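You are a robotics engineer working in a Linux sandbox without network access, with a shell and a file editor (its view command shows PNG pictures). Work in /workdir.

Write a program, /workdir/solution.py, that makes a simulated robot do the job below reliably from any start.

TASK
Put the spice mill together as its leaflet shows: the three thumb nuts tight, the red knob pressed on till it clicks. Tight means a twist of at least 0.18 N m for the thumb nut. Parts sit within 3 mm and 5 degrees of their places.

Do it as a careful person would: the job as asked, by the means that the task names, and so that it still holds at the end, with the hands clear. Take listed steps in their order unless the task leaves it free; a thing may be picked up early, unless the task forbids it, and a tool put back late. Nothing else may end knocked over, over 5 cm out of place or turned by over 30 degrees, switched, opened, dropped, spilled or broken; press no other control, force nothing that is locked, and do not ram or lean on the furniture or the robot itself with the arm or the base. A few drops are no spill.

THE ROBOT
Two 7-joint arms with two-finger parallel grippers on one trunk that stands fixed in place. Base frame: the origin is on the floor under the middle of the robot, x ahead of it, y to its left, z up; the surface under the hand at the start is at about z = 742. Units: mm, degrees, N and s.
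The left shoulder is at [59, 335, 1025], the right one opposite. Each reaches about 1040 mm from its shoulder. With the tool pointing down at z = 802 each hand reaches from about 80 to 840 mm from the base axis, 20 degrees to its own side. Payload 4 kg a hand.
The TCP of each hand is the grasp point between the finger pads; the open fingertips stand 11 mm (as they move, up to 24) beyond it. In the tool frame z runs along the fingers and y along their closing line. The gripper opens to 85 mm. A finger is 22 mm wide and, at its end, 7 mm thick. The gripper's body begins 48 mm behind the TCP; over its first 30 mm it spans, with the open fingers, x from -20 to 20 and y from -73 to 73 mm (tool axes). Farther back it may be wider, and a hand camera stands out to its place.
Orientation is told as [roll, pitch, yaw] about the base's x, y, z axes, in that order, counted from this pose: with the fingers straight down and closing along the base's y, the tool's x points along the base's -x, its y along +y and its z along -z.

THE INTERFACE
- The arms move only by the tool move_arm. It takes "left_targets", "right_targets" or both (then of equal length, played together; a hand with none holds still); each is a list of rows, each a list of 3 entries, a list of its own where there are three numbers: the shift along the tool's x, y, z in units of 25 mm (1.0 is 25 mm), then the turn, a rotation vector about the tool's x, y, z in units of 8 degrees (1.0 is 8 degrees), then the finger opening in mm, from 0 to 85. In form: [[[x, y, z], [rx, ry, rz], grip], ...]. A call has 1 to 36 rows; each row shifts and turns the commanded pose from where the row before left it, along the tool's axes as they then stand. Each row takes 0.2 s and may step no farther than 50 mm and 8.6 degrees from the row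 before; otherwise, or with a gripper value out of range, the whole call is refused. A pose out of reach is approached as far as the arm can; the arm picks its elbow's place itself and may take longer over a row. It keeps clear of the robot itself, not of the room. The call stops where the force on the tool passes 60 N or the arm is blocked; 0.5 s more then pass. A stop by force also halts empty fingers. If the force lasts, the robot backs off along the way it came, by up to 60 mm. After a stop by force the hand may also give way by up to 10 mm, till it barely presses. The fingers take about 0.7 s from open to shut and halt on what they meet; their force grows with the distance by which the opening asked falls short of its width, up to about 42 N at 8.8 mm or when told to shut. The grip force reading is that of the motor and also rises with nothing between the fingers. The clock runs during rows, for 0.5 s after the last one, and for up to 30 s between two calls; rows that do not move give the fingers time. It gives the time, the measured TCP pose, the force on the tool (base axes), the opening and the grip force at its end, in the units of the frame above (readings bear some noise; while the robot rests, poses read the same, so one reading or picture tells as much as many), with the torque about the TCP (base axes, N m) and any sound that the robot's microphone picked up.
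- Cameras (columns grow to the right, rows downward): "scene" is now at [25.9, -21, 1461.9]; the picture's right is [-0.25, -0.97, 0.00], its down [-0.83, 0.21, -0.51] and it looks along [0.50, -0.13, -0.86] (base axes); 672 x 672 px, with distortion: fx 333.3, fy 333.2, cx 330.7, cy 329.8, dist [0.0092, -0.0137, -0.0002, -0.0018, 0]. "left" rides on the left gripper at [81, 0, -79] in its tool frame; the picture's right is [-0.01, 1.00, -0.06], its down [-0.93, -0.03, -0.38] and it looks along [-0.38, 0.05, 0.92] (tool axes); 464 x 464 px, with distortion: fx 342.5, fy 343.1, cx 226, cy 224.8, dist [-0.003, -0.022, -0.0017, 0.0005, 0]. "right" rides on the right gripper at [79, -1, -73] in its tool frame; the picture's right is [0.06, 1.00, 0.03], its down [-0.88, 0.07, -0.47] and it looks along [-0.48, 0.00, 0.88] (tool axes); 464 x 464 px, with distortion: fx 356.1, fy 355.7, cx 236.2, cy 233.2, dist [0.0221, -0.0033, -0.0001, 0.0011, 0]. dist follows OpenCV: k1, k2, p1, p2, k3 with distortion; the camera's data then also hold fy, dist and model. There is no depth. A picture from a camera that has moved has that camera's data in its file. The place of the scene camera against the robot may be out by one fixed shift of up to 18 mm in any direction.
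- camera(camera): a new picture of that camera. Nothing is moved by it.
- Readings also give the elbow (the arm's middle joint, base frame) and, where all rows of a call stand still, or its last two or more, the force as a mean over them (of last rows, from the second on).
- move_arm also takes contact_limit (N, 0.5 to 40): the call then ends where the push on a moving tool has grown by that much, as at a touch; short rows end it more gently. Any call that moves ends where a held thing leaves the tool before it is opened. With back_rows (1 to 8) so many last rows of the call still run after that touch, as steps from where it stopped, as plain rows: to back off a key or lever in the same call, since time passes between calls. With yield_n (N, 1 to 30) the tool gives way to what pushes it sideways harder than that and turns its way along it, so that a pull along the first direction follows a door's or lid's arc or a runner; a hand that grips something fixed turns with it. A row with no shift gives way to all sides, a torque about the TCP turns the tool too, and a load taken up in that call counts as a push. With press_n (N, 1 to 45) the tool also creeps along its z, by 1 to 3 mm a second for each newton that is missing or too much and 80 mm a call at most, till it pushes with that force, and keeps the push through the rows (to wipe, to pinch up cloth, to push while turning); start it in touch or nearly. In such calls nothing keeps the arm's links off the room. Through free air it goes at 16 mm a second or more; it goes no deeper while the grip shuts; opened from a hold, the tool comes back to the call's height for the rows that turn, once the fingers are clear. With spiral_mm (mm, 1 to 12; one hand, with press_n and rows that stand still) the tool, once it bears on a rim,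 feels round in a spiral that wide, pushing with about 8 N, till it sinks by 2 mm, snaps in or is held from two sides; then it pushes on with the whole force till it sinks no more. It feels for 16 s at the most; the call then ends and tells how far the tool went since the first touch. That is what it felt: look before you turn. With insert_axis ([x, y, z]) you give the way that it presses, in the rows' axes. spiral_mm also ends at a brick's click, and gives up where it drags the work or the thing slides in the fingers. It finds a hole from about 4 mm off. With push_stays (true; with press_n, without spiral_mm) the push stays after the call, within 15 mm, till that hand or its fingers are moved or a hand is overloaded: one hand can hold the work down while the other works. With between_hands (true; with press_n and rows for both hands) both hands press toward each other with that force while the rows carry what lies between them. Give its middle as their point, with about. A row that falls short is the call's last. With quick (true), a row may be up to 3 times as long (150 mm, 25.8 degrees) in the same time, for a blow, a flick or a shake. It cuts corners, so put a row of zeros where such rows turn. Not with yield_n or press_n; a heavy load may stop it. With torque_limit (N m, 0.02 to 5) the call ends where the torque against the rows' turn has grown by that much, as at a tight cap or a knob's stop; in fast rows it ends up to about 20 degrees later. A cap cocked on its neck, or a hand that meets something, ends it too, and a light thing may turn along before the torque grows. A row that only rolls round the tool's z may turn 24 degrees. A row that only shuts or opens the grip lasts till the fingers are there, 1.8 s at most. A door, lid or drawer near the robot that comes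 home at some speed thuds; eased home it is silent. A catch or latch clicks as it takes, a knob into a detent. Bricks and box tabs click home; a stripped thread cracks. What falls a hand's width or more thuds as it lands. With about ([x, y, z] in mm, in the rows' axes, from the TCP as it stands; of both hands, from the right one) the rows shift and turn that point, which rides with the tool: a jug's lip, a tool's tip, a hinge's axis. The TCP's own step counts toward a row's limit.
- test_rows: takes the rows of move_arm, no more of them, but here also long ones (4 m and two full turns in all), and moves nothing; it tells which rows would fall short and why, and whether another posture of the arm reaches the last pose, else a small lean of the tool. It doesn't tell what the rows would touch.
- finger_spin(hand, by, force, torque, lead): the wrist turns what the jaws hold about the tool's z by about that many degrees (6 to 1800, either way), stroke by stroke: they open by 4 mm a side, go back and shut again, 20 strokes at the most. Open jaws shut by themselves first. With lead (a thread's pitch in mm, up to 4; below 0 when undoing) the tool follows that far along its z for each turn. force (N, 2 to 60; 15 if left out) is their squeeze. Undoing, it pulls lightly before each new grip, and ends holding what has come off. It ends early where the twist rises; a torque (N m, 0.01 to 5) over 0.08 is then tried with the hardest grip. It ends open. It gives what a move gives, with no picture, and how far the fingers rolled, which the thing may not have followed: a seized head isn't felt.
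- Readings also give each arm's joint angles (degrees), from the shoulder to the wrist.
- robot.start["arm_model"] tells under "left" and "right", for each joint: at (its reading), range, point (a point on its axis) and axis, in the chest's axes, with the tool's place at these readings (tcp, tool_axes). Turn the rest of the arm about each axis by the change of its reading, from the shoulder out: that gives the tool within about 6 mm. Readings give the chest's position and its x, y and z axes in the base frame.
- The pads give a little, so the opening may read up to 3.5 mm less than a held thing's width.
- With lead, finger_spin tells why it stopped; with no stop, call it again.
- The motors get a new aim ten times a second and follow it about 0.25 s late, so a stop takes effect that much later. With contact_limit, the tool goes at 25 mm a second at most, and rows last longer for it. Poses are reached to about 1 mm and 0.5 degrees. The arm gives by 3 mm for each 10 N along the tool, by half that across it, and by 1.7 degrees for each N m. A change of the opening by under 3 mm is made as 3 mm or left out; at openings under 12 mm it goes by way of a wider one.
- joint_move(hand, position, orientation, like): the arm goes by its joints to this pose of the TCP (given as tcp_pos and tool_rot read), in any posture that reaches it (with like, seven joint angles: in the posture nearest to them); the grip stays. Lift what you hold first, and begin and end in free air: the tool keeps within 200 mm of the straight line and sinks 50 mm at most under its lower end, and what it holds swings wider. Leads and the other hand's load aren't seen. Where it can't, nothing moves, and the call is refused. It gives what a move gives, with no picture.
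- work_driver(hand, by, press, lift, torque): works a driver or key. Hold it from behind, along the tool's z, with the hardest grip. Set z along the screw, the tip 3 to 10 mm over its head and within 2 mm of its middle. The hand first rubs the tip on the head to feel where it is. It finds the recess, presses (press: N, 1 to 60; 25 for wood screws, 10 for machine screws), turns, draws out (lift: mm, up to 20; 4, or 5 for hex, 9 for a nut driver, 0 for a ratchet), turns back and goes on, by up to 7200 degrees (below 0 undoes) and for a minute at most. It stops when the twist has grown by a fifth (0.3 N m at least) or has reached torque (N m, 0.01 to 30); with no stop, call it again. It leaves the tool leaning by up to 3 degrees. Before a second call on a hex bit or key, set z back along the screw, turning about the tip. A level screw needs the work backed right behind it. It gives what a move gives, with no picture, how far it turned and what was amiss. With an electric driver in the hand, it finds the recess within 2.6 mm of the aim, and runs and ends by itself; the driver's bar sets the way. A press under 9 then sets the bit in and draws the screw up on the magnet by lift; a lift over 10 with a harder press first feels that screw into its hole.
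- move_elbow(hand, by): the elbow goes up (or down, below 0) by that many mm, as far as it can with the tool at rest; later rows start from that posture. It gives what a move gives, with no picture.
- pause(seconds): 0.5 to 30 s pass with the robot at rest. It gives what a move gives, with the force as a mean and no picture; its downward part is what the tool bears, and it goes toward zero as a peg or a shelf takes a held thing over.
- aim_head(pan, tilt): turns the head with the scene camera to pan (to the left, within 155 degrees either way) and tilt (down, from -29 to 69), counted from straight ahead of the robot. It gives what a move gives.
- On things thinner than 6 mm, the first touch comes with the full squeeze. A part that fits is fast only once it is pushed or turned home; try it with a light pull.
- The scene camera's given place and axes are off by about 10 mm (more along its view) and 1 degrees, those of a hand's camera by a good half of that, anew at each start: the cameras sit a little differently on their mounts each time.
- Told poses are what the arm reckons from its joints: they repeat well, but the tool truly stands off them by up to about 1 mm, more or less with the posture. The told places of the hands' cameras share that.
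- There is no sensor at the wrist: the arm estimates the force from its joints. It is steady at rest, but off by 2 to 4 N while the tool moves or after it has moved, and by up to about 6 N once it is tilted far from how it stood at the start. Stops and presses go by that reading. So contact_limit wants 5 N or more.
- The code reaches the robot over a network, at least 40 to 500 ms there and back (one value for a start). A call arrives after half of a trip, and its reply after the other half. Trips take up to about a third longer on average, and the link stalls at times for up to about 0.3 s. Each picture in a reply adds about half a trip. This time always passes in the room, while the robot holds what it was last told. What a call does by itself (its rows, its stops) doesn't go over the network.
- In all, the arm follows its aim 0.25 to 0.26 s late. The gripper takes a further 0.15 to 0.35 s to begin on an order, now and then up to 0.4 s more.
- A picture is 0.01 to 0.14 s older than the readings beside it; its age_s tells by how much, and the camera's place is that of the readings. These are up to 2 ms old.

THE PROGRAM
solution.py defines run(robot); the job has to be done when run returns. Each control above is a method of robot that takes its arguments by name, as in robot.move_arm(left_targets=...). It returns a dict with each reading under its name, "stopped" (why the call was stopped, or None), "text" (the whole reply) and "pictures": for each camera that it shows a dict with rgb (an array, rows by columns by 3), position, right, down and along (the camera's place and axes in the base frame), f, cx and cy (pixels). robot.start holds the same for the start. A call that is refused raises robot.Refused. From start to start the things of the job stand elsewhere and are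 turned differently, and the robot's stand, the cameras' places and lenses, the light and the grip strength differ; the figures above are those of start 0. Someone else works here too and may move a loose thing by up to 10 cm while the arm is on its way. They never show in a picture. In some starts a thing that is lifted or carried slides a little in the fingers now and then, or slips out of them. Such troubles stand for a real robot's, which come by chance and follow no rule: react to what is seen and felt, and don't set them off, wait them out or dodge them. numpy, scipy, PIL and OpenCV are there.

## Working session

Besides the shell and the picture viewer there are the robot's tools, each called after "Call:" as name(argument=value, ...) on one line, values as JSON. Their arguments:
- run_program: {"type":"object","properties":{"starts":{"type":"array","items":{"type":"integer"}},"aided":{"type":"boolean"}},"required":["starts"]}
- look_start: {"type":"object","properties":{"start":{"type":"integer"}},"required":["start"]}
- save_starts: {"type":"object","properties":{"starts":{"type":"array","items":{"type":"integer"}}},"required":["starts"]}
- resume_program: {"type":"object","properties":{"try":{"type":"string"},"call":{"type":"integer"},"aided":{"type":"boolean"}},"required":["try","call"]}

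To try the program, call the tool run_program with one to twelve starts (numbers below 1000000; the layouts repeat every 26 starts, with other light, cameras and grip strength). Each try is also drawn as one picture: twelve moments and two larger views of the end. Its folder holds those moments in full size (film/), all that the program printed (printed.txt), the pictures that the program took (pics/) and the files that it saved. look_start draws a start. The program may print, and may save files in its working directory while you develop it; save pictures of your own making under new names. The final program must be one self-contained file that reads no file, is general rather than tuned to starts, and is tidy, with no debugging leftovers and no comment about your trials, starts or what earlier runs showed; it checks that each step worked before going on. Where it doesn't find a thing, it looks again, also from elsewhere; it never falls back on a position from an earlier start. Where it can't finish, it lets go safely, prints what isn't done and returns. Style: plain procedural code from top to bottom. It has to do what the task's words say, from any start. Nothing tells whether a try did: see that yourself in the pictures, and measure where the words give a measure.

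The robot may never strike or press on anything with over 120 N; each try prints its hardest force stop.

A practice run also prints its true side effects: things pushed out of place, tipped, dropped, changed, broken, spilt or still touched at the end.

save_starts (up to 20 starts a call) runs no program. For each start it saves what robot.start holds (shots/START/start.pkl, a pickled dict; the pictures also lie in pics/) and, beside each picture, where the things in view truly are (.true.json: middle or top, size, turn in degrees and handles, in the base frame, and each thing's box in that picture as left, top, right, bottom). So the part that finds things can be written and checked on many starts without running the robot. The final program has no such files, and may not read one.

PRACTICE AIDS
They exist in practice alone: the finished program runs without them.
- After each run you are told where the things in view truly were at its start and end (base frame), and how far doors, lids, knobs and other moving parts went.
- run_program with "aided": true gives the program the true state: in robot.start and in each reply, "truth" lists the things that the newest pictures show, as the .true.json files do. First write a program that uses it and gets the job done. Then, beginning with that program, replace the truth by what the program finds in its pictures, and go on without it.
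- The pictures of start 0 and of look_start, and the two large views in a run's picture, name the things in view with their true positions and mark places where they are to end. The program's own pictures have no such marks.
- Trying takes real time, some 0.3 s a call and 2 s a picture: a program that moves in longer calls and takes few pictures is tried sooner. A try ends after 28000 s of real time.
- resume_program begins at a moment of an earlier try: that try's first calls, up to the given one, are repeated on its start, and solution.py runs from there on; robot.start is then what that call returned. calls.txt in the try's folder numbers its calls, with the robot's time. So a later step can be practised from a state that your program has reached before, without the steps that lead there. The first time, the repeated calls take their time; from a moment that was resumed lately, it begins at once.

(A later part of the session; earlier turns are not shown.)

```bash
cd /workdir && wc -l src/*.py && cat src/g_room.py
```

```text
   99 src/a_head.py
  150 src/b_shapes.py
  137 src/c_motion.py
  173 src/d_vision.py
  208 src/e_search.py
   45 src/f_calibrate.py
  295 src/g_room.py
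  328 src/h_handling.py
  405 src/i_steps.py
   73 src/j_run.py
 1913 total


# ---------------------------------------------------------------- keeping clear

@functools.cache
def hand_points(opening):
    """Points all over the hand and wrist, in the tool frame."""
    solids = finger_solids(opening) + [
        box(-20, 20, -66 - opening / 12, 66 + opening / 12, -100, -48), box(-34, 34, -40, 40, -100, -78),
        box(-56, -35, -17, 17, -128, -88), box(38, 102, -19, 19, -122, -80), box(-46, 75, -46, 46, -175, -130),
        box(-48, 48, -48, 48, -360, -175)]
    points = []
    for s in solids:
        gap = 4 if s.high[2] > 0 else 14
        ticks = [np.linspace(a, b, int((b - a) / gap) + 2) for a, b in zip(s.low, s.high)]
        block = np.array(list(itertools.product(*ticks)))
        points.append(block[((block == s.low) | (block == s.high)).any(1)])
    return np.vstack(points)


def besides(*left_out):
    return [thing for thing in now.things if thing.pose is not None and all(thing is not one for one in left_out)]


def height_map(things, margin):
    heights = np.zeros(MAP.shape[:2], np.float32)
    hulls = [apply(sized(thing.pose), solid.hull) for thing in things for solid in SHAPES[thing.kind].solids]
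    for hull in sorted(hulls, key=lambda points: points[:, 2].max()):
        fill_hull(heights, cells(hull), float(hull[:, 2].max() - now.table))
    return cv2.dilate(heights, disc(margin))


def headroom(heights, points):
    return (points[:, 2] - now.table - sample(heights, cells(points)[None], cv2.INTER_NEAREST)[0]).min()


def fit_leaflet(views, guess, shifts, yaws, sizes):
    tried = []
    for yaw, size in itertools.product(yaws, sizes):
        T = sized(turned_about(guess, guess[:3, 3], yaw * UP), size)
        score, shift = slide([sighting(view, LEAFLET, inverse(eye_pose(view)) @ T) for view in views], shifts)
        tried.append((score, shifted(T, shift)))
    return best_first(tried)[0]


def chart_leaflet(views):
    """Find the leaflet roughly with the scene camera, then exactly in these views."""
    for hand in HANDS:
        park(hand)
    now.reply = now.robot.aim_head(pan=0, tilt=45)
    now.mount['scene'] = now.told_mount['scene'] = pose()
    scene = make_view('scene', now.robot.camera(camera='scene')['pictures']['scene'], 0)
    T = pose((830, 0, now.table), turn(-90 * UP) @ turn((70, 0, 0)))
    _, T = fit_leaflet([scene], T, grid(280, 8), range(-18, 19, 3), np.linspace(0.88, 1.12, 9))
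    _, T = fit_leaflet(views, T, grid(75, 2.5), range(-8, 9), np.linspace(0.93, 1.07, 13))
    score, T = fit_leaflet(views, T, grid(3, 1), np.linspace(-1, 1, 7), np.linspace(0.99, 1.01, 7))
    say('leaflet', score, T[:3, 3], bearing(T[:3, 0]), 420 * norm(T[:3, 0]), true_of('leaflet', T[:3, 3]))
    if score > 0.3:
        now.leaflet = T @ pose(R=turn((-70, 0, 0))) @ pose((0, 96, 0))


def leaflet_gaps(points):
    """How far each of the points lies outside the leaflet."""
    x, y, z = np.moveaxis(apply(np.linalg.inv(now.leaflet), points), -1, 0)
    return np.maximum(abs(x) - 210, 0.94 * (abs(y) - 96) + 0.342 * z)


def chart_room(bare):
    """Whatever is neither bare table nor a known thing is in the way; it is taken to rise steeply from its outline."""
    leaflet = sum(15 * (leaflet_gaps(map_points(height)) < 18) for height in range(0, 345, 15))
    free = (bare | (height_map(besides(), 20) + leaflet > 0)).astype(np.uint8)
    free = cv2.morphologyEx(cv2.morphologyEx(free, cv2.MORPH_CLOSE, disc(4)), cv2.MORPH_OPEN, disc(12))
    slopes = (1 - free) * 15 + 2.7 * cv2.distanceTransform(1 - free, cv2.DIST_L2, 3) * CELL
    now.clutter = np.float32(np.maximum(leaflet, np.minimum(slopes, np.where(MAP[..., 0] > 780, 300, 70))))


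def obstacles():
    """The heights to stay over; a thing that was lost may be anywhere near where it was last seen."""
    unsure = [(norm(MAP - thing.last_seen[:2]) < 200) * np.float32(175 if thing is now.body else 60)
              for thing in now.things if thing.pose is None and thing.last_seen is not None]
    return np.max([height_map(besides(now.carried), 20), now.clutter, *unsure], axis=0)


def off_leaflet(hand, T, points):
    """The nearest pose on the same level at which these points (tool frame) are well clear of the leaflet."""
    nearby = (within_reach(hand, shifted(T, step)) for step in sorted(grid(80, 10), key=norm))
    return next((S for S in nearby if leaflet_gaps(apply(S, points)).min() > 32), T)


def travel(hand, goal, load=None, step=30):
    """Go to a pose, rising over whatever is on the way. `load` holds the carried points in the tool frame."""
    points = hand_points(round(max(float(reading(hand, 'opening')), now.grip[hand])))
    if load is not None:
        points = np.vstack([points, load])
    heights, start = obstacles(), off_leaflet(hand, now.aim[hand], points)
    path = [start] + swing_path(hand, start, off_leaflet(hand, goal, points), step)
    needed = np.array([max(S[2, 3] + 22 - headroom(heights, apply(S, points)) for S in line_path(A, B, 8))
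                       for A, B in zip(path[:1] + path, path[1:] + path[-1:])])
    needed = np.maximum(needed, min(path[0][2, 3], goal[2, 3]) if load is not None else [T[2, 3] for T in path])
    levels = np.minimum(np.maximum.accumulate(needed), np.maximum.accumulate(needed[::-1])[::-1])
    marks = [within_reach(hand, shifted(T, (level - T[2, 3]) * UP)) for T, level in zip(path, levels)]
    marks = [now.aim[hand], *marks, within_reach(hand, goal)]
    stop = play(hand, [T for A, B in zip(marks, marks[1:]) for T in line_path(A, B, step + 8)], rest=2)
    if stop:
        now.failed.append((hand, goal))
        raise Setback(f'the {hand} hand did not get where it should: {stop}')
    raise_elbow(hand)


def rest_pose(hand):
    return pose((480, 520 * SIDE[hand], now.table + 280), hand_axes(0))


def park(hand):
    untangle(hand)
    if apart(now.aim[hand], rest_pose(hand))[0] > 20:
        travel(hand, rest_pose(hand), step=40)
        if elbow_drift(hand) > 20:
            unwind(hand, rest_pose(hand))


def untangle(hand):
    """If the elbow has swung far aside or the wrist has flipped over, go high and back to the side by the joints."""
    if elbow_drift(hand) > 60 or reading(hand, 'joint angles')[5] < 0:
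        high = shifted(rest_pose(hand), 50 * UP)
        straight(hand, within_reach(hand, shifted(tool(hand), max(0, (high - tool(hand))[2, 3]) * UP)))
        unwind(hand, high)


def make_way_for(hand):
    park(HANDS[hand == 'left'])
    untangle(hand)


# ---------------------------------------------------------------- looking around

SURVEY = {'left': [(450, 380), (755, 380), (755, 210), (755, 40), (450, 40), (450, 210)],
          'right': [(450, -450), (755, -450), (755, -290), (755, -130), (450, -130), (450, -290)]}
SURVEY_OFFSETS = [(0, 0), (-70, 80), (40, -80)]
PARTS = ('hopper', 'drawer', 'cover', 'ring', 'crank', 'knob', 'nut', 'nut', 'nut', 'cone', 'sleeve')


def look_down(hand, place, height=330):
    """A picture of a place on the table from as nearly over it as the camera gets."""
    make_way_for(hand)
    now.grip[hand] = 85.0
    eye = np.r_[np.clip(place[0], 380, 715), place[1], now.table + height]
    slant = np.clip(bearing((height, place[0] - eye[0])), -8, 14)
    R = hand_axes(0, angle_between(now.mount[hand][:3, 2], UP) + slant)
    travel(hand, pose(eye - R @ now.mount[hand][:3, 3], R), step=40)
    return snap(hand)


def survey(offset=(0, 0)):
    return [look_down(hand, np.add(place, offset)) for hand in HANDS for place in SURVEY[hand]]


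def viewpoints(hand, target, distance):
    """Poses in reach and clear of everything from which the hand's camera sees the target from several sides."""
    heights, poses = obstacles(), []
    for side, lean in ((-100, 0), (-35, 28), (20, -12), (100, 10), (70, 50), (35, 55), (0, 50), (-35, 55), (-70, 50)):
        R = hand_axes(bearing(target - shoulder(hand)) + side, lean)
        for _ in range(4):
            T = pose(target - R @ apply(now.mount[hand], (0, -25, distance)), R)
            rise = max(0, 30 - headroom(heights, apply(T, hand_points(85))))
            T = within_reach(hand, shifted(T, rise * UP))
            R = T[:3, :3]
        sight_line = np.linspace(target, (T @ now.mount[hand])[:3, 3])
        poses += [T] if np.isfinite(strain(hand, T)) and rise < 180 and leaflet_gaps(sight_line).min() > 0 else []
    return poses[:4]


def look_around(target, distance=200, hands=HANDS):
    """Pictures of a place from several sides, by the hand that gets round it best."""
    plans = {hand: viewpoints(hand, target, distance) for hand in hands}
    hand = max(hands, key=lambda hand: len(plans[hand]) - norm(tool(hand)[:3, 3] - target) / 1000)
    make_way_for(hand)
    now.grip[hand], views = 85.0, []
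    for T in plans[hand]:
        travel(hand, T, step=40)
        views.append(snap(hand))
    return views


def check_camera(hand):
    """Fit the camera's mount to its own fingers, over a plain piece of table. Returns the pictures."""
    for place in SURVEY[hand][::-1]:
        views = [look_down(hand, np.add(place, (80, 0)))]
        play(hand, [], rest=5)
        now.told_mount[hand] = inverse(tool(hand)) @ snap(hand).tool @ now.told_mount[hand]
        for opening in (55, 25):
            set_grip(hand, opening)
            views.append(snap(hand))
        set_grip(hand, 85)
        if fit_to_fingers(hand, views) > 0.55:
            return views
    raise GiveUp(f'the {hand} camera does not show its fingers clearly')


def forget_moved(views):
    """Give up the place of each loose thing that these views ought to show but do not."""
    for thing in besides(now.carried):
        if thing.seat is None:
            framed = showing(views, thing.kind, thing.pose)
            seen = [sight(view, thing.kind, thing.pose, besides(thing)) for view in framed]
            seen = [one for one in seen if len(one.points) > 0.7 * one.whole]
            if seen and slide(seen, grid(2, 0.5))[0] < 0.6 * FOUND[thing.kind]:
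                lose(thing)


def find_missing(views):
    """Look in these views for each part, as it usually lies or on its other end."""
    for thing in now.things:
        if thing.pose is None:
            rests = RESTS[thing.kind]
            on_end = [rest for rest in rests[1:] if thing.kind in ROUND and rest[1] % 180 == 0]
            found = search(thing.kind, rests[:1] + on_end, views)
            if found and found[0][0] > FOUND[thing.kind]:
                thing.pose = found[0][1]


def take_stock():
    """Calibrate the cameras, then find the body, its size, the table's height and every part."""
    finger_views = [view for hand in HANDS for view in check_camera(hand)]
    views = []
    for offset in SURVEY_OFFSETS:
        views += survey(offset)
        score, body, scale, _ = size_up_body(views)
        if score > FOUND['body']:
            break
    else:
        raise GiveUp("the mill's body is nowhere to be seen")
    now.body.pose, now.scale, now.table = body, scale, body[2, 3]
    close = [view for hand in HANDS[::-1] for view in look_around(apply(body, (0, 0, 70)), 235, [hand])]
    _, now.body.pose, now.scale, now.mount = fit_body(body, scale, close + showing(views, 'body', body), finger_views)
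    now.table = now.body.pose[2, 3]
    chart_leaflet(views)
    bare = bare_table(views)
    find_missing(views)
    chart_room(bare)
    for thing in now.things:
        if thing.pose is None:
            pick_out(thing, views)
            chart_room(bare)


def lose(thing, last_seen=None):
    thing.last_seen = middle(thing.kind, thing.pose) if last_seen is None else last_seen
    thing.pose = None
    if thing is now.body:
        move_body_to(None)
    else:
        thing.seat = None


def nearer_hand(place):
    return min(HANDS, key=lambda hand: norm((place - shoulder(hand))[:2]))


def inspect(kind, found):
    """Look closely at the best of the finds. Gives the pose of the way of lying that fits best, if any fits."""
    place, others = middle(kind, found[0][1]), besides()
    views = look_around(place, 235 if kind == 'body' else 190)
    if not views:
        return None
    score, T = best_first([home_in(kind, T, views, others, (-10, 0, 10))
                           for _, T in found if norm(middle(kind, T) - place) < 20])[0]
    if kind != 'body':
        askew = fit_leaning(kind, T, views, others)
        score, T = askew if askew[0] > score + 0.05 and apart(askew[1], T)[1] > 5 else (score, T)
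    say('inspect', kind, score, tilt_of(T), true_off(kind, T))
    return T if score > 0.75 * FOUND[kind] else None


def pick_out(thing, views):
    """Find a thing that may lie any way up, or on the mill, by close looks at what these views suggest."""
    floors = [0] if now.body.pose is None else [0, LEDGE * now.scale, DECK * now.scale]
    found = best_first([find for floor in floors for find in search(thing.kind, RESTS[thing.kind], views, floor)])
    say('finds', [(round(s, 2), np.round(middle(thing.kind, T)).tolist(), round(tilt_of(T))) for s, T in found[:6]])
    for _ in range(3):
        if found and thing.pose is None:
            thing.pose = inspect(thing.kind, found)
            found = [find for find in found if norm(middle(thing.kind, find[1]) - middle(thing.kind, found[0][1])) > 20]


def find_again(thing):
    """Search where the thing was last seen, then all over the table."""
    for offset in [None] * (thing.last_seen is not None) + SURVEY_OFFSETS:
        views = survey(offset) if offset else [look_down(nearer_hand(thing.last_seen), thing.last_seen[:2] + step, 310)
                                               for step in ((-110, 0), (0, -70), (0, 70))]
        forget_moved(views)
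        pick_out(thing, views)
        if thing.pose is not None:
            return move_body_to(now.body.pose)
    raise GiveUp(f'the {thing.kind} is nowhere to be seen')
```

```bash
cd /workdir && cat src/e_search.py && cat tmp/u2.py && cat tmp/lib.py
```

```text
# ---------------------------------------------------------------- the table from above

CELL, MAP_CORNER = 2.0, np.array([200.0, -700.0])
MAP = np.dstack(np.meshgrid(np.arange(420) * CELL, np.arange(700) * CELL)) + MAP_CORNER


def cells(points):
    return (np.asarray(points)[..., :2] - MAP_CORNER) / CELL


def disc(radius):
    size = 2 * int(round(radius / CELL)) + 1
    return cv2.getStructuringElement(cv2.MORPH_ELLIPSE, (size, size))


def fill_hull(image, pixels, value=1):
    cv2.fillConvexPoly(image, cv2.convexHull(np.round(pixels * 16).astype(np.int32)), value, shift=4)
    return image


def footprint(kind, T, size=MAP.shape[:2]):
    image = np.zeros(size, np.uint8)
    for solid in SHAPES[kind].solids:
        fill_hull(image, cells(apply(sized(T), solid.hull)))
    return image


def silhouette(view, solids, T):
    image = np.zeros(view.rgb.shape[:2], np.uint8)
    for solid in solids:
        fill_hull(image, project(view, apply(inverse(eye_pose(view)) @ T, solid.hull)))
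    return image


def map_points(height):
    return np.dstack([MAP, np.full(MAP.shape[:2], now.table + height)]).astype(np.float32)


def map_pixels(view, height, others):
    """Where the view shows each cell of the map at this height over the table, and whether it does."""
    pixels = project(view, cv2.transform(map_points(height), inverse(eye_pose(view))[:3]))
    covered = silhouette(view, view.fingers, view.tool)
    for other in others:
        covered |= silhouette(view, SHAPES[other.kind].solids, sized(other.pose))
    covered[[0, -1]] = covered[:, [0, -1]] = 1
    return pixels, sample(cv2.dilate(covered, np.ones((9, 9))), pixels, cv2.INTER_NEAREST) == 0


def edge_map(views, height, others):
    """The edges at this height that the views agree on, as doubled angles."""
    total, count = 0.0, 0.7
    for view in views:
        pixels, shown = map_pixels(view, height, others)
        field, right = sample(view.field, pixels), np.radians(bearing(eye_pose(view)[:3, 0]))
        total = total + shown * (field[..., 0] - 1j * field[..., 1]) * np.exp(2j * right)
        count = count + shown
    return (total / count).astype(np.complex64)


def bare_table(views):
    """The cells of the map where some view shows nothing but the table's own colour."""
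    bare = np.zeros(MAP.shape[:2], bool)
    for view in views:
        pixels, shown = map_pixels(view, 0, [])
        colour = np.log(sample(view.rgb, pixels) + np.float32(8))
        usual = colour[shown & (abs(MAP[..., 0] - 600) < 250) & (abs(MAP[..., 1] + 50) < 500)]
        low, high = np.percentile(usual.sum(1), [45, 85])
        wood = np.median(usual[(usual.sum(1) >= low) & (usual.sum(1) <= high)], axis=0)
        now.wood[view.hand].append(wood)
        light = (colour - wood).mean(2, keepdims=True)
        bare |= shown & (np.hypot(norm(colour - wood - light) / 0.13, np.minimum(light[..., 0], 0) / 0.9) < 1)
    return bare


def hue(views, kind, T):
    """How much redder and how much yellower than the table a thing at this pose looks."""
    colours = []
    for view in views:
        inside = silhouette(view, SHAPES[kind].solids, sized(T)) > silhouette(view, view.fingers, view.tool)
        if inside.sum() > 100:
            colours.append(np.log(view.rgb[inside] + 8.0) - np.median(now.wood[view.hand], axis=0))
    red, green, blue = np.vstack(colours or [np.zeros(3)]).T
    return np.median(red - green), np.median(green - blue)


# ---------------------------------------------------------------- finding things

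ROUND = ('ring', 'cone', 'sleeve', 'cover', 'nut', 'knob')

# The ways each thing can lie, as turns from its upright pose; the likeliest comes first.
RESTS = {'body': [(0, 0, 0)],
         'drawer': [(0, 0, 0), (0, 90, 0), (0, -90, 0), (0, 180, 0), (-90, 0, 0)],
         'ring': [(0, 0, 0), (0, 90, 0)],
         'cone': [(0, 0, 0), (0, 100, 0), (0, 180, 0)],
         'sleeve': [(0, 0, 0), (0, 90, 0)],
         'hopper': [(0, 0, 0), (90, 0, 0), (180, 0, 0)],
         'cover': [(0, 0, 0), (0, 180, 0), (0, 146, 0)],
         'crank': [(0, 0, 0), (90, 0, 0), (-90, 0, 0), (179.6, 0, 11.9)],
         'nut': [(0, 0, 0), (0, 180, 0), (0, 90, 0)],
         'knob': [(0, 80.5, 0), (0, 0, 0), (0, 180, 0)]}

# The match at which a thing counts as found at first sight.
FOUND = {'body': 0.3, 'drawer': 0.33, 'hopper': 0.38, 'crank': 0.38, 'cover': 0.4, 'ring': 0.4, 'knob': 0.46,
         'nut': 0.44, 'cone': 0.4, 'sleeve': 0.48}


def middle(kind, T):
    return apply(sized(T), SHAPES[kind].middle)


def underside(kind, T):
    return apply(sized(T), SHAPES[kind].hull)[:, 2].min()


def resting(kind, R, place, floor=0.0):
    """The pose of a thing with these axes and its middle over `place`, lying `floor` over the table."""
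    T = pose(R=R)
    return shifted(T, np.r_[place[:2] - middle(kind, T)[:2], now.table + floor - underside(kind, T)])


def showing(views, kind, T):
    """The views that have the thing in their frame, the nearest first."""
    places = [(apply(inverse(eye_pose(view)), middle(kind, T)), view) for view in views]
    framed = [(-norm(place), view) for place, view in places if in_frame(view, project(view, place))]
    return [view for _, view in best_first(framed)]


def refine(kind, T, views, others, spread=(5, 5, 0.3, 0.01, 0.01, 5), reaches=(5, 3, 2, 2), axes=np.eye(3)):
    """The match and the pose that fits the views best. `spread` is for shifts along and turns about the axes."""
    centre, backs = middle(kind, T), [inverse(eye_pose(view)) for view in views]

    def changed(x):
        return shifted(turned_about(T, centre, axes @ x[3:]), axes @ x[:3])

    def placings(x):
        return np.reshape(backs, (-1, 4, 4)) @ sized(changed(x))

    found = changed(fit([(view, SHAPES[kind], others) for view in views], placings, spread, reaches))
    return match([sight(view, kind, found, others) for view in views]), found


def proposals(kind, rest, views, others, count, floor=0.0, allowed=True):
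    """Poses at which the thing's outline from above fits the map's edges best."""
    form, T = SHAPES[kind], sized(resting(kind, turn(rest), np.zeros(2), floor))
    eye = apply(np.linalg.inv(T), (0, 0, now.table + 350))
    edges = outline(form, eye)
    edges = edges[~hidden(edges[:, :3], eye, form.solids, 0.25)]
    points, along = apply(T, edges[:, :3]), unit(edges[:, 3:] @ T[:3, :3].T)
    levels = np.round((points[:, 2] - now.table) / 4) * 4
    spectra = {level: fft2(edge_map(views, level, others)) for level in set(levels) if np.mean(levels == level) > 0.08}
    step = 10 if form.radius < 45 else 4
    best, best_yaw = np.zeros((2, *MAP.shape[:2]))
    for yaw in [0] if kind in ROUND and rest[1] % 180 == 0 else range(0, 360, step):
        places = np.round(points @ turn(yaw * UP).T / CELL).astype(int)
        directions = -((along @ turn(yaw * UP).T) @ [1, 1j, 0]) ** 2
        total = 0
        for level, spectrum in spectra.items():
            stamp, here = np.zeros_like(spectrum), levels == level
            np.add.at(stamp, (places[here, 1], places[here, 0]), directions[here])
            total = total + spectrum * fft2(stamp).conj()
        score = ifft2(total).real / len(points)
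        best_yaw[score > best], best = yaw, np.maximum(best, score)
    peaks = np.argwhere((best == cv2.dilate(best, disc(10))) & (best > 0.05) & allowed)
    peaks = sorted(map(tuple, peaks), key=lambda cell: -best[cell])[:count]
    return [resting(kind, turn(best_yaw[cell] * UP) @ turn(rest), MAP[cell], floor) for cell in peaks]


def home_in(kind, guess, views, others, yaws=(0,), reach=4):
    """The match and the pose that fits best near the guess."""
    views, tried = showing(views, kind, guess)[:5], []
    for yaw in yaws:
        T = turned_about(guess, middle(kind, guess), yaw * UP)
        score, shift = slide([sight(view, kind, T, others) for view in views], grid(reach, 0.8))
        tried.append((score, shifted(T, shift)))
    return refine(kind, best_first(tried)[0][1], views, others)


def fit_leaning(kind, guess, views, others):
    """The match and the pose of a part that may lie askew on something, near the guess."""
    guesses = [shifted(guess, 7 * UP)]
    for swings, shifts in ((grid(21, 7), grid(14, 2, 10)), (grid(4, 4, 8), grid(4.5, 1.5, 3))):
        tried = []
        for guess, swing in itertools.product(guesses, swings):
            T = turned_about(guess, middle(kind, guess), swing)
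            score, shift = slide([thinned(sight(view, kind, T, others), 2) for view in views], shifts)
            tried.append((score, shifted(T, shift)))
        guesses = [T for _, T in best_first(tried)[:3]]
    return best_first([refine(kind, T, views, others, (3, 3, 3, 6, 6, 6)) for T in guesses])[0]


def looks_right(kind, T, views):
    redder, yellower = hue(views, kind, T)
    if kind in ('ring', 'cone', 'sleeve', 'crank'):
        return -0.4 < redder < 0.3 and yellower < 0.35
    return {'cover': redder < -0.2, 'knob': redder > 0.3, 'nut': -0.2 < redder < 0.42 and yellower > 0}.get(kind, True)


def search(kind, rests, views, floor=0.0):
    """The matches and poses, best first, at which the views show such a thing lying `floor` over the table."""
    others = besides()
    heights = height_map(others, 0) - floor
    covering = besides(now.body) if floor else others
    found = [home_in(kind, guess, views, others, [yaw]) for rest in rests
             for guess in proposals(kind, rest, views, covering, 4, floor, abs(heights) < 6.5) for yaw in (0, 180)]
    return [(score, T) for score, T in best_first(found) if score > 0.18 and looks_right(kind, T, views)
            and np.mean(heights[footprint(kind, T) > 0] > 6.5) < 0.3 and leaflet_gaps(middle(kind, T)) > 0]
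exec(open('/workdir/tmp/lib.py').read())
from multiprocessing import Pool
CARD = pose((0,-96,0), turn((70,0,0)))
def on_card(edges): return np.hstack([apply(CARD, edges[:,:3]), edges[:,3:]@CARD[:3,:3].T])
LEAFLET = SimpleNamespace(solids=[], edges=on_card(np.vstack([rectangle(-210,210,0,280,0), rectangle(71.8,166.3,9.2,73.4,0)[::3]])), flanks=np.zeros((0, 8)), bends=np.zeros((0, 12)))
def fit_leaflet(views, guess, shifts, yaws, sizes):
    tried=[]
    for yaw,size in itertools.product(yaws,sizes):
        T=guess@sized(pose(R=turn(yaw*UP)),size)
        score,shift=slide([sighting(v,LEAFLET,inverse(eye_pose(v))@T,None if v.hand=='scene' else []) for v in views],shifts)
        tried.append((score,shifted(T,shift)))
    return best_first(tried)[0]
def pv(f,o=85):
    p=json.load(open(f[:-3]+'json')); p['rgb']=cv2.imread(f)[:,:,::-1]
    return make_view(f.split('_')[-1][:-4],p,o)
def desc(s,T,t): return '%.2f d %s yaw %.1f W %.0f'%(s,np.round(T[:2,3]-t['centre'][:2]),bearing(T[:3,0])-t['yaw'],norm(T[:3,0])*420-t['size'][0])
def job(run):
    cp(run+'/cp_01.pkl')
    t=[t for f in fits(run) for t in f['truth'] if 'leaflet' in t['name']][0]
    now.mount['scene']=now.told_mount['scene']=np.eye(4)
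    pics=sorted((f for f in glob.glob(run+'/pics/*.png') if '/000_' not in f),key=lambda f:int(os.path.basename(f).split('_')[0]))
    S=pv([f for f in pics if 'scene' in f][0]); t0=time.time()
    s,T=fit_leaflet([S],pose((920,-50,742),turn(-90*UP)),grid(300,8)[abs(grid(300,8)[:,0])<150],range(-24,25,3),np.arange(.88,1.13,.03))
    out=run[5:]+' '+desc(s,T,t)+' %.0fs'%(time.time()-t0)
    V=[v for v in map(pv,pics[:26]) if eye_pose(v)[2,2]<-.995 and abs(eye_pose(v)[0,3]-710)<15]
    s,T=fit_leaflet(V,shifted(T,(now.table-742)*UP),grid(50,2.5),np.arange(-5,5.1,1),np.arange(.94,1.061,.012))
    out+=' | %d '%len(V)+desc(s,T,t)
    s,T=fit_leaflet(V,T,grid(3,.7),np.arange(-.9,1,.3),np.arange(.988,1.013,.003))
    out+=' | '+desc(s,T,t)+' %.0fs'%(time.time()-t0)
    return out,[draw(v,[sighting(v,LEAFLET,inverse(eye_pose(v))@T,[])]) for v in V]
runs=sorted(glob.glob('runs/02[89]*')+glob.glob('runs/033*')+['runs/027_start%d'%i for i in (0,2,3,8,11)])
with Pool(4) as p: R=p.map(job,runs)
for r in R: print(r[0])
mont(R[0][1]+R[5][1]+R[-2][1],'tmp/m.png',6,scale=.7)
import os
os.environ['OMP_NUM_THREADS']='1'; os.environ['OPENBLAS_NUM_THREADS']='1'
import glob, pickle, sys, time
sys.path.insert(0,'/workdir/tmp')
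from mont import mont
for _f in sorted(glob.glob('/workdir/src/*.py')):
    exec(compile(open(_f).read(), _f, 'exec'))
np.set_printoptions(precision=2, suppress=True, linewidth=200)
def say(*a): print(*[round(float(x),2) if isinstance(x,(float,np.floating)) else x for x in a],flush=True)
def true_off(*a): return ""
CEN={'body':(0,-10,77),'drawer':(0,-8,17),'ring':(0,0,9),'cone':(0,0,15),'sleeve':(0,0,20),'hopper':(0,0,27.5),'cover':(0,0,9.5),'crank':(39.5,0,11),'nut':(0,0,7),'knob':(0,0,16.7)}
def load(run):
    d=pickle.load(open(run+'/data.pkl','rb'))
    now.mount={}; V=[]; now.wood={h:[] for h in HANDS}
    for e in d['views']:
        if e['hand'] not in now.mount or e['tag']=='fingers': now.mount[e['hand']]=inverse(e['tool'])@camera_pose(e['pic'])
    now.told_mount=dict(now.mount)
    for e in d['views']:
        v=make_view(e['hand'],e['pic'],e['opening']); v.tag=e['tag']; V.append(v)
    bt=[t for t in d['truth'] if t['name'].endswith('body')][0]
    s=sum(bt['size'])/(180+130+154)
    T=[]
    for t in d['truth']:
        k=t['name'].split()[-1]
        if k in CEN:
            R=turn((0,0,t['yaw']))
            T.append(SimpleNamespace(kind=k,pose=pose(np.array(t['centre'])-s*R@CEN[k],R),centre=np.array(t['centre'])))
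    return V,T,s,bt['foot_top_z'][0]
def draw(view,seens,N=None,gamma=.7):
    im=(255*(view.rgb[:,:,::-1]/255.).clip(0,1)**gamma).astype(np.uint8)
    P=np.vstack([s.pixels for s in seens])
    if N is None: M=np.array([[1.,0,0],[0,1,0]]); N=232
    else:
        lo,hi=P.min(0),P.max(0); c=(lo+hi)/2; r=(hi-lo).max()*.55+5
        M=np.array([[N/r,0,N-c[0]*N/r],[0,N/r,N-c[1]*N/r]])
    im=cv2.warpAffine(im,M,(2*N,2*N),flags=cv2.INTER_CUBIC)
    for s,col in zip(seens,[(255,255,0),(0,255,0),(255,0,255),(0,0,255)]*9):
        for q in s.pixels@M[:,:2].T+M[:,2]: cv2.circle(im,(int(round(q[0])),int(round(q[1]))),1,col,-1)
    return im
RUNS=sorted(glob.glob('/workdir/runs/011_*'))
OLD=sorted(glob.glob('/workdir/runs/009_*')+glob.glob('/workdir/runs/010_*'))
def calibrated(run):
    V,T,s,z=load(run); now.scale=s; now.table=z
    FV=[]
    for h in HANDS:
        F=[v for v in V if v.hand==h and v.tag=='survey']+[v for v in V if v.hand==h and v.tag=='fingers'][:2]
        sc,sh=slide([sighting(v,finger_shape(v.opening),inverse(now.mount[h])) for v in (F[-3:] if len(F)>5 else F[-1:])],grid(13,1.3,18))
        m0=now.mount[h]; m=shifted(m0,-sh@F[-1].tool[:3,:3])
        x=fit([(v,finger_shape(v.opening),None) for v in F],lambda x:[inverse(moved_by(m,x))]*len(F),[5,5,5,.1,.1,.1],(5,4,3,2,2))
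        now.mount[h]=moved_by(m,x); FV+=F[-4:]
    mf=dict(now.mount); now.mf=mf
    B=[v for v in V if v.tag=='body']
    b=[t for t in T if t.kind=='body'][0]; b.pose[2,3]=z
    def state(x):
        return {h:moved_by(mf[h],x[6*i:6*i+6]) for i,h in enumerate(HANDS)}, moved_by(b.pose,[*x[12:15],0,0,x[15]]), s+x[16]/100
    def placings(x):
        m,P,sc=state(x)
        return [inverse(shifted(v.tool,x[17+3*i:20+3*i])@m[v.hand])@sized(P,sc) for i,v in enumerate(B)]+[inverse(m[v.hand]) for v in FV]
    x=fit([(v,SHAPES['body'],[]) for v in B]+[(v,finger_shape(v.opening),None) for v in FV],placings,[5,5,5,1,1,1]*2+[9,9,9,9,9]+[.3]*24,(8,6,4,3,2,2))
    now.mount,b.pose,now.scale=state(x); now.table=b.pose[2,3]
    return V,T
import json
def cp(path):
    n,d=pickle.load(open(path,'rb')); vars(now).update(d); return n
def picview(run,call,opening):
    calls=[int(l.split()[0]) for l in open(run+'/calls.txt') if 'camera' in l]
    pics=sorted((f for f in glob.glob(run+'/pics/*.png') if '/000_' not in f),key=lambda f:int(os.path.basename(f).split('_')[0]))
    f=pics[calls.index(call)]; p=json.load(open(f[:-3]+'json')); p['rgb']=cv2.imread(f)[:,:,::-1]
    return make_view(f.split('_')[-1][:-4],p,opening)
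def fits(run):
    out=[]; f=open(run+'/fits.pkl','rb')
    while True:
        try: out.append(pickle.load(f))
        except EOFError: return out
```

```bash
cd /workdir && cat src/a_head.py src/b_shapes.py src/c_motion.py
```

```text
"""Assemble the spice mill in the leaflet's order.

Things are found by fitting edge models of them to the hand cameras' pictures. Lengths are in mm,
angles in degrees, and a pose is a 4 x 4 matrix in the base frame.
"""
import functools
import itertools
from types import SimpleNamespace

import cv2
import numpy as np
from scipy.fft import fft2, ifft2
from scipy.spatial.transform import Rotation

HANDS = ('left', 'right')
SIDE = {'left': 1, 'right': -1}
UP = np.array([0.0, 0.0, 1.0])

now = SimpleNamespace()


class GiveUp(Exception):
    """The job cannot be carried on."""


class Setback(Exception):
    """A step went wrong and may be tried again."""


# ---------------------------------------------------------------- poses

def wrap(angle):
    return (angle + 180.0) % 360.0 - 180.0


def norm(v):
    return np.linalg.norm(v, axis=-1)


def unit(v):
    return v / (norm(v)[..., None] + 1e-9)


def bearing(v):
    return np.degrees(np.arctan2(v[1], v[0]))


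def angle_between(a, b):
    return float(np.degrees(np.arccos(np.clip(unit(a) @ unit(b), -1, 1))))


def turn(vector):
    return Rotation.from_rotvec(np.radians(vector)).as_matrix()


def turn_vector(R):
    return np.degrees(Rotation.from_matrix(R).as_rotvec())


def pose(p=(0, 0, 0), R=np.eye(3)):
    T = np.eye(4)
    T[:3, :3], T[:3, 3] = R, p
    return T


def inverse(T):
    return pose(-T[:3, 3] @ T[:3, :3], T[:3, :3].T)


def apply(T, points):
    return np.asarray(points, float) @ T[:3, :3].T + T[:3, 3]


def shifted(T, by):
    return pose(T[:3, 3] + by, T[:3, :3])


def turned_about(T, point, vector):
    R = turn(vector)
    return pose(point + R @ (T[:3, 3] - point), R @ T[:3, :3])


def between(A, B, share):
    swing = turn_vector(B[:3, :3] @ A[:3, :3].T)
    return pose(A[:3, 3] + share * (B[:3, 3] - A[:3, 3]), turn(share * swing) @ A[:3, :3])


def apart(A, B):
    return norm(A[:3, 3] - B[:3, 3]), norm(turn_vector(A[:3, :3].T @ B[:3, :3]))


def hand_axes(heading, lean=0.0, roll=0.0):
    """Fingers down, the camera on the side `heading`; `lean` swings the fingers toward that side."""
    return Rotation.from_euler('xyz', [roll, lean, heading + 180], degrees=True).as_matrix() * [-1, 1, -1]


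def swing_onto(a, b):
    """The shortest turn that takes direction a to direction b."""
    return unit(np.cross(a, b)) * angle_between(a, b)


# ---------------------------------------------------------------- shapes
# A shape is a set of solids with points along their edges; a point is a row of place and direction.

def box(x0, x1, y0, y1, z0, z1):
    hull = np.array(list(itertools.product((x0, x1), (y0, y1), (z0, z1))), float)
    return SimpleNamespace(low=hull.min(0), high=hull.max(0), hull=hull, frame=np.eye(4), profile=None)


def lathed(profile, rims, bore=0.0, frame=np.eye(4)):
    """A round solid from (radius, height) pairs; `rims` lists those that are sharp edges."""
    profile = np.array(profile, float)
    r = profile[:, 0].max()
    return SimpleNamespace(low=np.array([-r, -r, profile[0, 1]]), high=np.array([r, r, profile[-1, 1]]),
                           hull=np.vstack([circle(*ring, frame)[:, :3] for ring in profile]),
                           frame=frame, profile=profile, rims=rims, bore=bore)


def line(a, b, gap=2.0):
    a, b = np.array(a, float), np.array(b, float)
    count = int(np.clip(norm(b - a) / gap, 2, 24))
    return np.hstack([np.linspace(a, b, count + 2)[1:-1], np.tile(unit(b - a), (count, 1))])


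def circle(r, z, frame=np.eye(4)):
    t = np.linspace(0, 2 * np.pi, int(np.clip(np.pi * r, 16, 60)), endpoint=False)
    points = apply(frame, np.c_[r * np.cos(t), r * np.sin(t), z + 0 * t])
    return np.hstack([points, np.c_[-np.sin(t), np.cos(t), 0 * t] @ frame[:3, :3].T])


def rectangle(x0, x1, y0, y1, z):
    corners = [(x0, y0, z), (x1, y0, z), (x1, y1, z), (x0, y1, z)]
    return np.vstack([line(corners[i - 1], corners[i]) for i in range(4)])


def shape(solids, marks=()):
    edges, flanks, bends = list(marks), [], []
    for s in solids:
        if s.profile is None:
            (x0, y0, z0), (x1, y1, z1) = s.low, s.high
            edges += [rectangle(x0, x1, y0, y1, z) for z in (z0, z1)]
            edges += [line((x, y, z0), (x, y, z1)) for x in (x0, x1) for y in (y0, y1)]
            continue
        edges += [circle(*s.profile[i], s.frame) for i in s.rims]
        edges += [circle(s.bore, z, s.frame) for z in (s.low[2], s.high[2]) if s.bore]
        for a, b in zip(s.profile, s.profile[1:]):
            flanks += [[*apply(s.frame, (0, 0, z)), *s.frame[:3, 2], r, dr / dz]
                       for r, z, _, dr, dz, _ in line([*a, 0], [*b, 0]) if dz > 0.3]
        for i in set(range(1, len(s.profile) - 1)) - set(s.rims):
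            ring, axis = circle(*s.profile[i], s.frame), s.frame[:3, 2]
            faces = [dz * np.cross(ring[:, 3:], axis) - dr * axis for dr, dz in np.diff(s.profile[i - 1:i + 2], axis=0)]
            bends += list(np.hstack([ring, *faces]))
    hull = np.vstack([s.hull for s in solids])
    middle = (hull.min(0) + hull.max(0)) / 2
    return SimpleNamespace(solids=solids, hull=hull, middle=middle, radius=norm(hull - middle).max(),
                           edges=np.vstack(edges), flanks=np.reshape(flanks, (-1, 8)),
                           bends=np.reshape(bends, (-1, 12)))


def drawing(edges):
    """A shape that is nothing but edges."""
    return SimpleNamespace(solids=[], edges=np.vstack(edges), flanks=np.zeros((0, 8)), bends=np.zeros((0, 12)))


def peg(x, r, z0, z1):
    return lathed([(r, z0), (r, z1)], [1], frame=pose((x, 0, 0)))


# The mill at its usual size. The body's origin is under the spindle and its drawer opens toward -y.
LEDGE, DECK, SPINDLE_TOP, STUD_X, STUD_TOP, PIN_X, PIN_TOP = 7.3, 61.1, 153.5, 67.0, 78.5, 80.3, 21.5
DRAWER_PULL = lathed([(7.7, 7), (7.7, 15.6)], [0, 1], frame=pose((0, -40.7, 17.5), turn((90, 0, 0))))
SHAPES = {
    'body': shape([box(-90, 90, -75, 55, 0, LEDGE), box(-82.6, -30.6, -47.5, 47.5, LEDGE, 44),
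                   box(30.6, 82.6, -47.5, 47.5, LEDGE, 44), box(-30.6, 30.6, 36, 47.5, LEDGE, 44),
                   box(-84.7, 84.7, -49.7, 49.7, 44, DECK), lathed([(24.9, DECK), (24.9, 67.1)], [0, 1], 21.2),
                   peg(0, 5, DECK, 131.3), box(-3.3, 3.3, -3.3, 3.3, 131.3, 140.7), peg(0, 2.9, 140.7, SPINDLE_TOP),
                   peg(STUD_X, 2.9, DECK, STUD_TOP), peg(-STUD_X, 2.9, DECK, STUD_TOP)]),
    'drawer': shape([box(-28.6, 28.6, -40.7, 40.7, 0, 33.4)] + [DRAWER_PULL] * 4,  # only its pull tells its front
                    [rectangle(-25.6, 25.6, -37.7, 37.7, 33.4)]),
    'ring': shape([lathed([(19.9, 0), (19.9, 17.8)], [0, 1], 15.9)]),
    'cone': shape([lathed([(13.3, 0), (13.3, 5), (9.8, 18.6), (9.8, 29.8)], [0, 3], 5.4)]),
    'sleeve': shape([lathed([(7.9, 0), (7.9, 39.4)], [0, 1], 5.65)]),
    'hopper': shape([lathed([(29.3, 0), (29.3, 54.8)], [0, 1], 26.2),
                     box(28, 77.7, -10.8, 10.8, 0, 4.7), box(-77.7, -28, -10.8, 10.8, 0, 4.7)],
                    [circle(3.7, 4.7, pose((x, 0, 0))) for x in (-STUD_X, STUD_X)]),
    'cover': shape([lathed([(25, 0), (25, 5), (29.5, 5), (29.5, 8), (14, 9), (14, 18.4)], [2, 3, 4, 5], 8.4)]),
    'crank': shape([box(-10.8, 10.8, -10.8, 10.8, 0, 9.4), box(10.8, 89.5, -6.6, 6.6, 0, 7.3),
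                    peg(PIN_X, 2.8, 7.3, PIN_TOP)], [rectangle(-4.07, 4.07, -4.07, 4.07, 9.4)]),
    'nut': shape([lathed([(8, 0), (8, 4.5), (12.6, 4.5), (12.6, 12.9), (12, 13.7)], [2, 4], 3.15)]),
    'knob': shape([lathed([(9.4, 0), (8.6, 9.1), (12, 17.4), (12.9, 25.3), (10.4, 29.6), (8.8, 32.5)], [0, 5])],
                  [circle(3.6, 0)]),
}
# The leaflet stands like a tent. This is its front, with the dark picture of the mill from above.
LEAFLET = drawing([rectangle(-210, 210, 0, 280, 0), rectangle(71.8, 166.3, 9.2, 73.4, 0)[::3]])


def fingertip(opening):
    """How far the fingertips stand beyond the TCP."""
    return np.sqrt(56.8 ** 2 - (opening / 2 - 5.4) ** 2) - 32.04


def finger_solids(opening):
    y, z = opening / 2, fingertip(opening)
    return [solid for s in (1, -1) for solid in (
        box(-11, 11, s * y, s * (y + 7.5), z - 38, z),
        box(-8, 8, s * y, s * (y + 15), z - 45, z - 6),
        box(-19.5, 19.5, s * (y + 0.5), s * (y + 14), z - 62, z - 38),
        box(-14, 14, s * (y + 0.5), s * (y + 32), z - 62, z - 43))]


def finger_shape(opening):
    """The edges of the pads that a hand camera sees against the table."""
    y, z = opening / 2, fingertip(opening)
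    return drawing([edge for s in (1, -1) for edge in (
        line((-11, s * y, z - 36), (-11, s * y, z - 6), 3), line((-6, s * y, z), (6, s * y, z)),
        line((9.3, s * y, z - 1.2), (9.3, s * (y + 7), z - 1.2), 1))])


def outline(form, eye):
    """The edge points of a shape together with those where its round flanks turn away from the eye."""
    centre, axis, r, slope = np.split(form.flanks, [3, 6, 7], axis=1)
    height = ((eye - centre) * axis).sum(1, keepdims=True)
    toward = eye - centre - height * axis
    cos = (r + slope * height) / (norm(toward)[:, None] + 1e-9)
    facing = ((eye - form.bends[:, None, :3]) * form.bends[:, 6:].reshape(-1, 2, 3)).sum(2)
    points = [form.edges, form.bends[facing.prod(1) < 0, :6]]
    for side in (1, -1):
        out = cos * unit(toward) + side * np.sqrt(np.maximum(0, 1 - cos ** 2)) * np.cross(axis, unit(toward))
        points.append(np.hstack([centre + r * out, axis + slope * out])[abs(cos[:, 0]) < 0.9])
    return np.vstack(points)


def hidden(points, eye, solids, skin):
    """Which points lie behind the solids, these being taken as thinner by `skin`."""
    behind = np.zeros(len(points), bool)
    for s in solids:
        start, ray = (points - s.frame[:3, 3]) @ s.frame[:3, :3], (eye - points) @ s.frame[:3, :3] + 1e-9
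        a, b = (s.low + skin - start) / ray, (s.high - skin - start) / ray
        enter, leave = np.maximum(np.minimum(a, b).max(1), 0), np.minimum(np.maximum(a, b).min(1), 1)
        hit = enter < leave
        if s.profile is not None and hit.any():
            start, ray, enter, leave = start[hit], ray[hit], enter[hit], leave[hit]
            shares = np.r_[0.01, 0.03, np.linspace(0.07, 0.99, 14)]
            inside = start[:, None] + ray[:, None] * (enter[:, None] + np.outer(leave - enter, shares))[..., None]
            r = np.hypot(inside[..., 0], inside[..., 1])
            wall = np.interp(inside[..., 2], s.profile[:, 1], s.profile[:, 0])
            hit[hit] = ((r < wall - skin) & (r >= (s.bore and s.bore + skin))).any(1)
        behind |= hit
    return behind


# ---------------------------------------------------------------- the arms

UPPER_ARM, FOREARM, WRIST_TO_TCP = 420.7, 314.4, 309.5
FULL_STRETCH = 718.0


def shoulder(hand):
    return np.array([59.0, 335.0 * SIDE[hand], 1025.0])


def stretch(hand, T):
    """From the shoulder to the wrist."""
    return T[:3, 3] - WRIST_TO_TCP * T[:3, 2] - shoulder(hand)


def posture(hand, T):
    """The joint angles at which the arm takes this pose with its elbow up."""
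    span = stretch(hand, T)
    length, way = norm(span), unit(span)
    along = min((UPPER_ARM ** 2 - FOREARM ** 2 + length ** 2) / (2 * length), UPPER_ARM)
    upper_arm = along * way + np.sqrt(UPPER_ARM ** 2 - along ** 2) * unit(UP - way[2] * way)
    forearm, ahead = unit(span - upper_arm), unit(span * [1, 1, 0])
    across, fingers = np.array([-ahead[1], ahead[0], 0]), T[:3, 2]
    under = forearm[2] * ahead - (forearm @ ahead) * UP
    return np.array([-SIDE[hand] * bearing(span), bearing((upper_arm[2], upper_arm @ ahead)), 0,
                     angle_between(upper_arm, forearm), SIDE[hand] * bearing((fingers @ under, fingers @ across)),
                     angle_between(forearm, fingers), -SIDE[hand] * bearing(forearm @ T[:3, :3])])


def strain(hand, T):
    """Zero for an easy pose, more toward the joints' limits, infinite beyond them."""
    length, (_, upper_arm, _, _, _, bend, twist) = norm(stretch(hand, T)), posture(hand, T)
    if not (280 < length < FULL_STRETCH and 16 < bend < 110 and abs(twist) < 163):
        return np.inf
    return (max(0, length - 640) / 60 + max(0, 340 - length) / 60 + max(0, 12 - upper_arm) / 6
            + max(0, 35 - bend) / 15 + max(0, bend - 95) / 15 + max(0, abs(twist) - 110) / 50)


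def within_reach(hand, T):
    """The pose, leant about its TCP if the arm is too short for it."""
    for _ in range(50):
        if norm(stretch(hand, T)) < FULL_STRETCH - 2:
            break
        T = turned_about(T, T[:3, 3], unit(np.cross(T[:3, 2], T[:3, 3] - shoulder(hand))))
    return T


def reading(hand, name):
    return np.array(now.reply[f'{hand}_{name}'], float)


def tool(hand):
    roll, pitch, yaw = reading(hand, 'tool_rot')
    return pose(reading(hand, 'tcp_pos'), hand_axes(yaw - 180, pitch, roll))


def play(hand, path, rest=0, **options):
    """Send the tool through the poses of `path`; a number in it is a new opening. Returns why it was stopped."""
    path = [*path, *[None] * rest]
    for first in range(0, len(path), 36):
        rows, aim = [], now.aim[hand]
        for entry in path[first:first + 36]:
            step = np.eye(4)
            if np.ndim(entry):
                step, aim = inverse(aim) @ entry, entry
            elif entry is not None:
                now.grip[hand] = float(np.clip(entry, 0, 85))
            rows.append([(step[:3, 3] / 25).tolist(), (turn_vector(step[:3, :3]) / 8).tolist(), now.grip[hand]])
        now.reply = now.robot.move_arm(**{hand + '_targets': rows}, **options)
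        gap, twist = apart(aim, tool(hand))
        followed = gap < 6 and twist < 2.5 and not now.reply['stopped'] and 'press_n' not in options
        now.aim[hand] = between(aim, tool(hand), 0.5 if followed else 1.0)
        if now.reply['stopped'] or ((gap > 15 or twist > 6) and 'press_n' not in options):
            return now.reply['stopped'] or 'out of reach'
    return None


def elbow_drift(hand):
    """The elbow drifts aside as the hand moves, which would in time run a joint into its stop."""
    return abs(reading(hand, 'joint angles')[2])


def raise_elbow(hand):
    highest = shoulder(hand)[2] + UPPER_ARM * np.cos(np.radians(posture(hand, tool(hand))[1]))
    sag = highest - reading(hand, 'elbow')[2]
    if 25 < elbow_drift(hand) < 90 and sag > 8:
        now.reply = now.robot.move_elbow(hand=hand, by=float(min(sag + 10, 200)))


def unwind(hand, T):
    """Go to this pose by the joints, ending with the elbow up."""
    angles = Rotation.from_matrix(T[:3, :3] * [-1, 1, -1]).as_euler('xyz', degrees=True)
    now.reply = now.robot.joint_move(hand=hand, position=T[:3, 3].tolist(), orientation=angles.tolist(),
                                     like=posture(hand, T).tolist())
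    now.aim[hand] = tool(hand)


def line_path(A, B, step):
    gap, twist = apart(A, B)
    count = int(max(1, np.ceil(gap / step), np.ceil(twist / 8)))
    return [between(A, B, (i + 1) / count) for i in range(count)]


def straight(hand, T, step=20.0, **options):
    return play(hand, line_path(now.aim[hand], T, step), **options)


def set_grip(hand, opening):
    play(hand, [opening])


def settle(hand, T, point=(0, 0, 0), tolerance=0.35):
    """Correct the pose till `point` (tool frame) lies sideways within the tolerance of where T puts it."""
    for attempt in range(8):
        miss = apply(T, point) - apply(tool(hand), point)
        if norm(miss[:2]) < tolerance * (1 + attempt / 8) and abs(miss[2]) < 0.9 and apart(T, tool(hand))[1] < 0.6:
            return
        straight(hand, T, 5)


def swing_path(hand, A, B, step):
    """From A to B, twisting the wrist the way round that stays inside its range."""
    tilts = [swing_onto(-UP, T[:3, 2]) for T in (A, B)]
    start, end = [bearing(turn(-tilt) @ T[:3, 0]) for tilt, T in zip(tilts, (A, B))]

    def at(share, spin):
        R = turn(tilts[0] + share * (tilts[1] - tilts[0])) @ hand_axes(start + share * spin)
        return within_reach(hand, pose(A[:3, 3] + share * (B[:3, 3] - A[:3, 3]), R))

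    spin = wrap(end - start)
    twists = [reading(hand, 'joint angles')[6]] + [posture(hand, at(share, spin))[6] for share in np.linspace(0, 1, 12)]
    spin += SIDE[hand] * 360 * np.round(np.unwrap(twists, period=360)[-1] / 360)
    count = int(max(1, np.ceil(apart(A, B)[0] / step), np.ceil(np.hypot(spin, norm(tilts[1] - tilts[0])) / 7.5)))
    marks = [A] + [at((i + 1) / count, spin) for i in range(count)]
    return [T for a, b in zip(marks, marks[1:]) for T in line_path(a, b, 45)]
```

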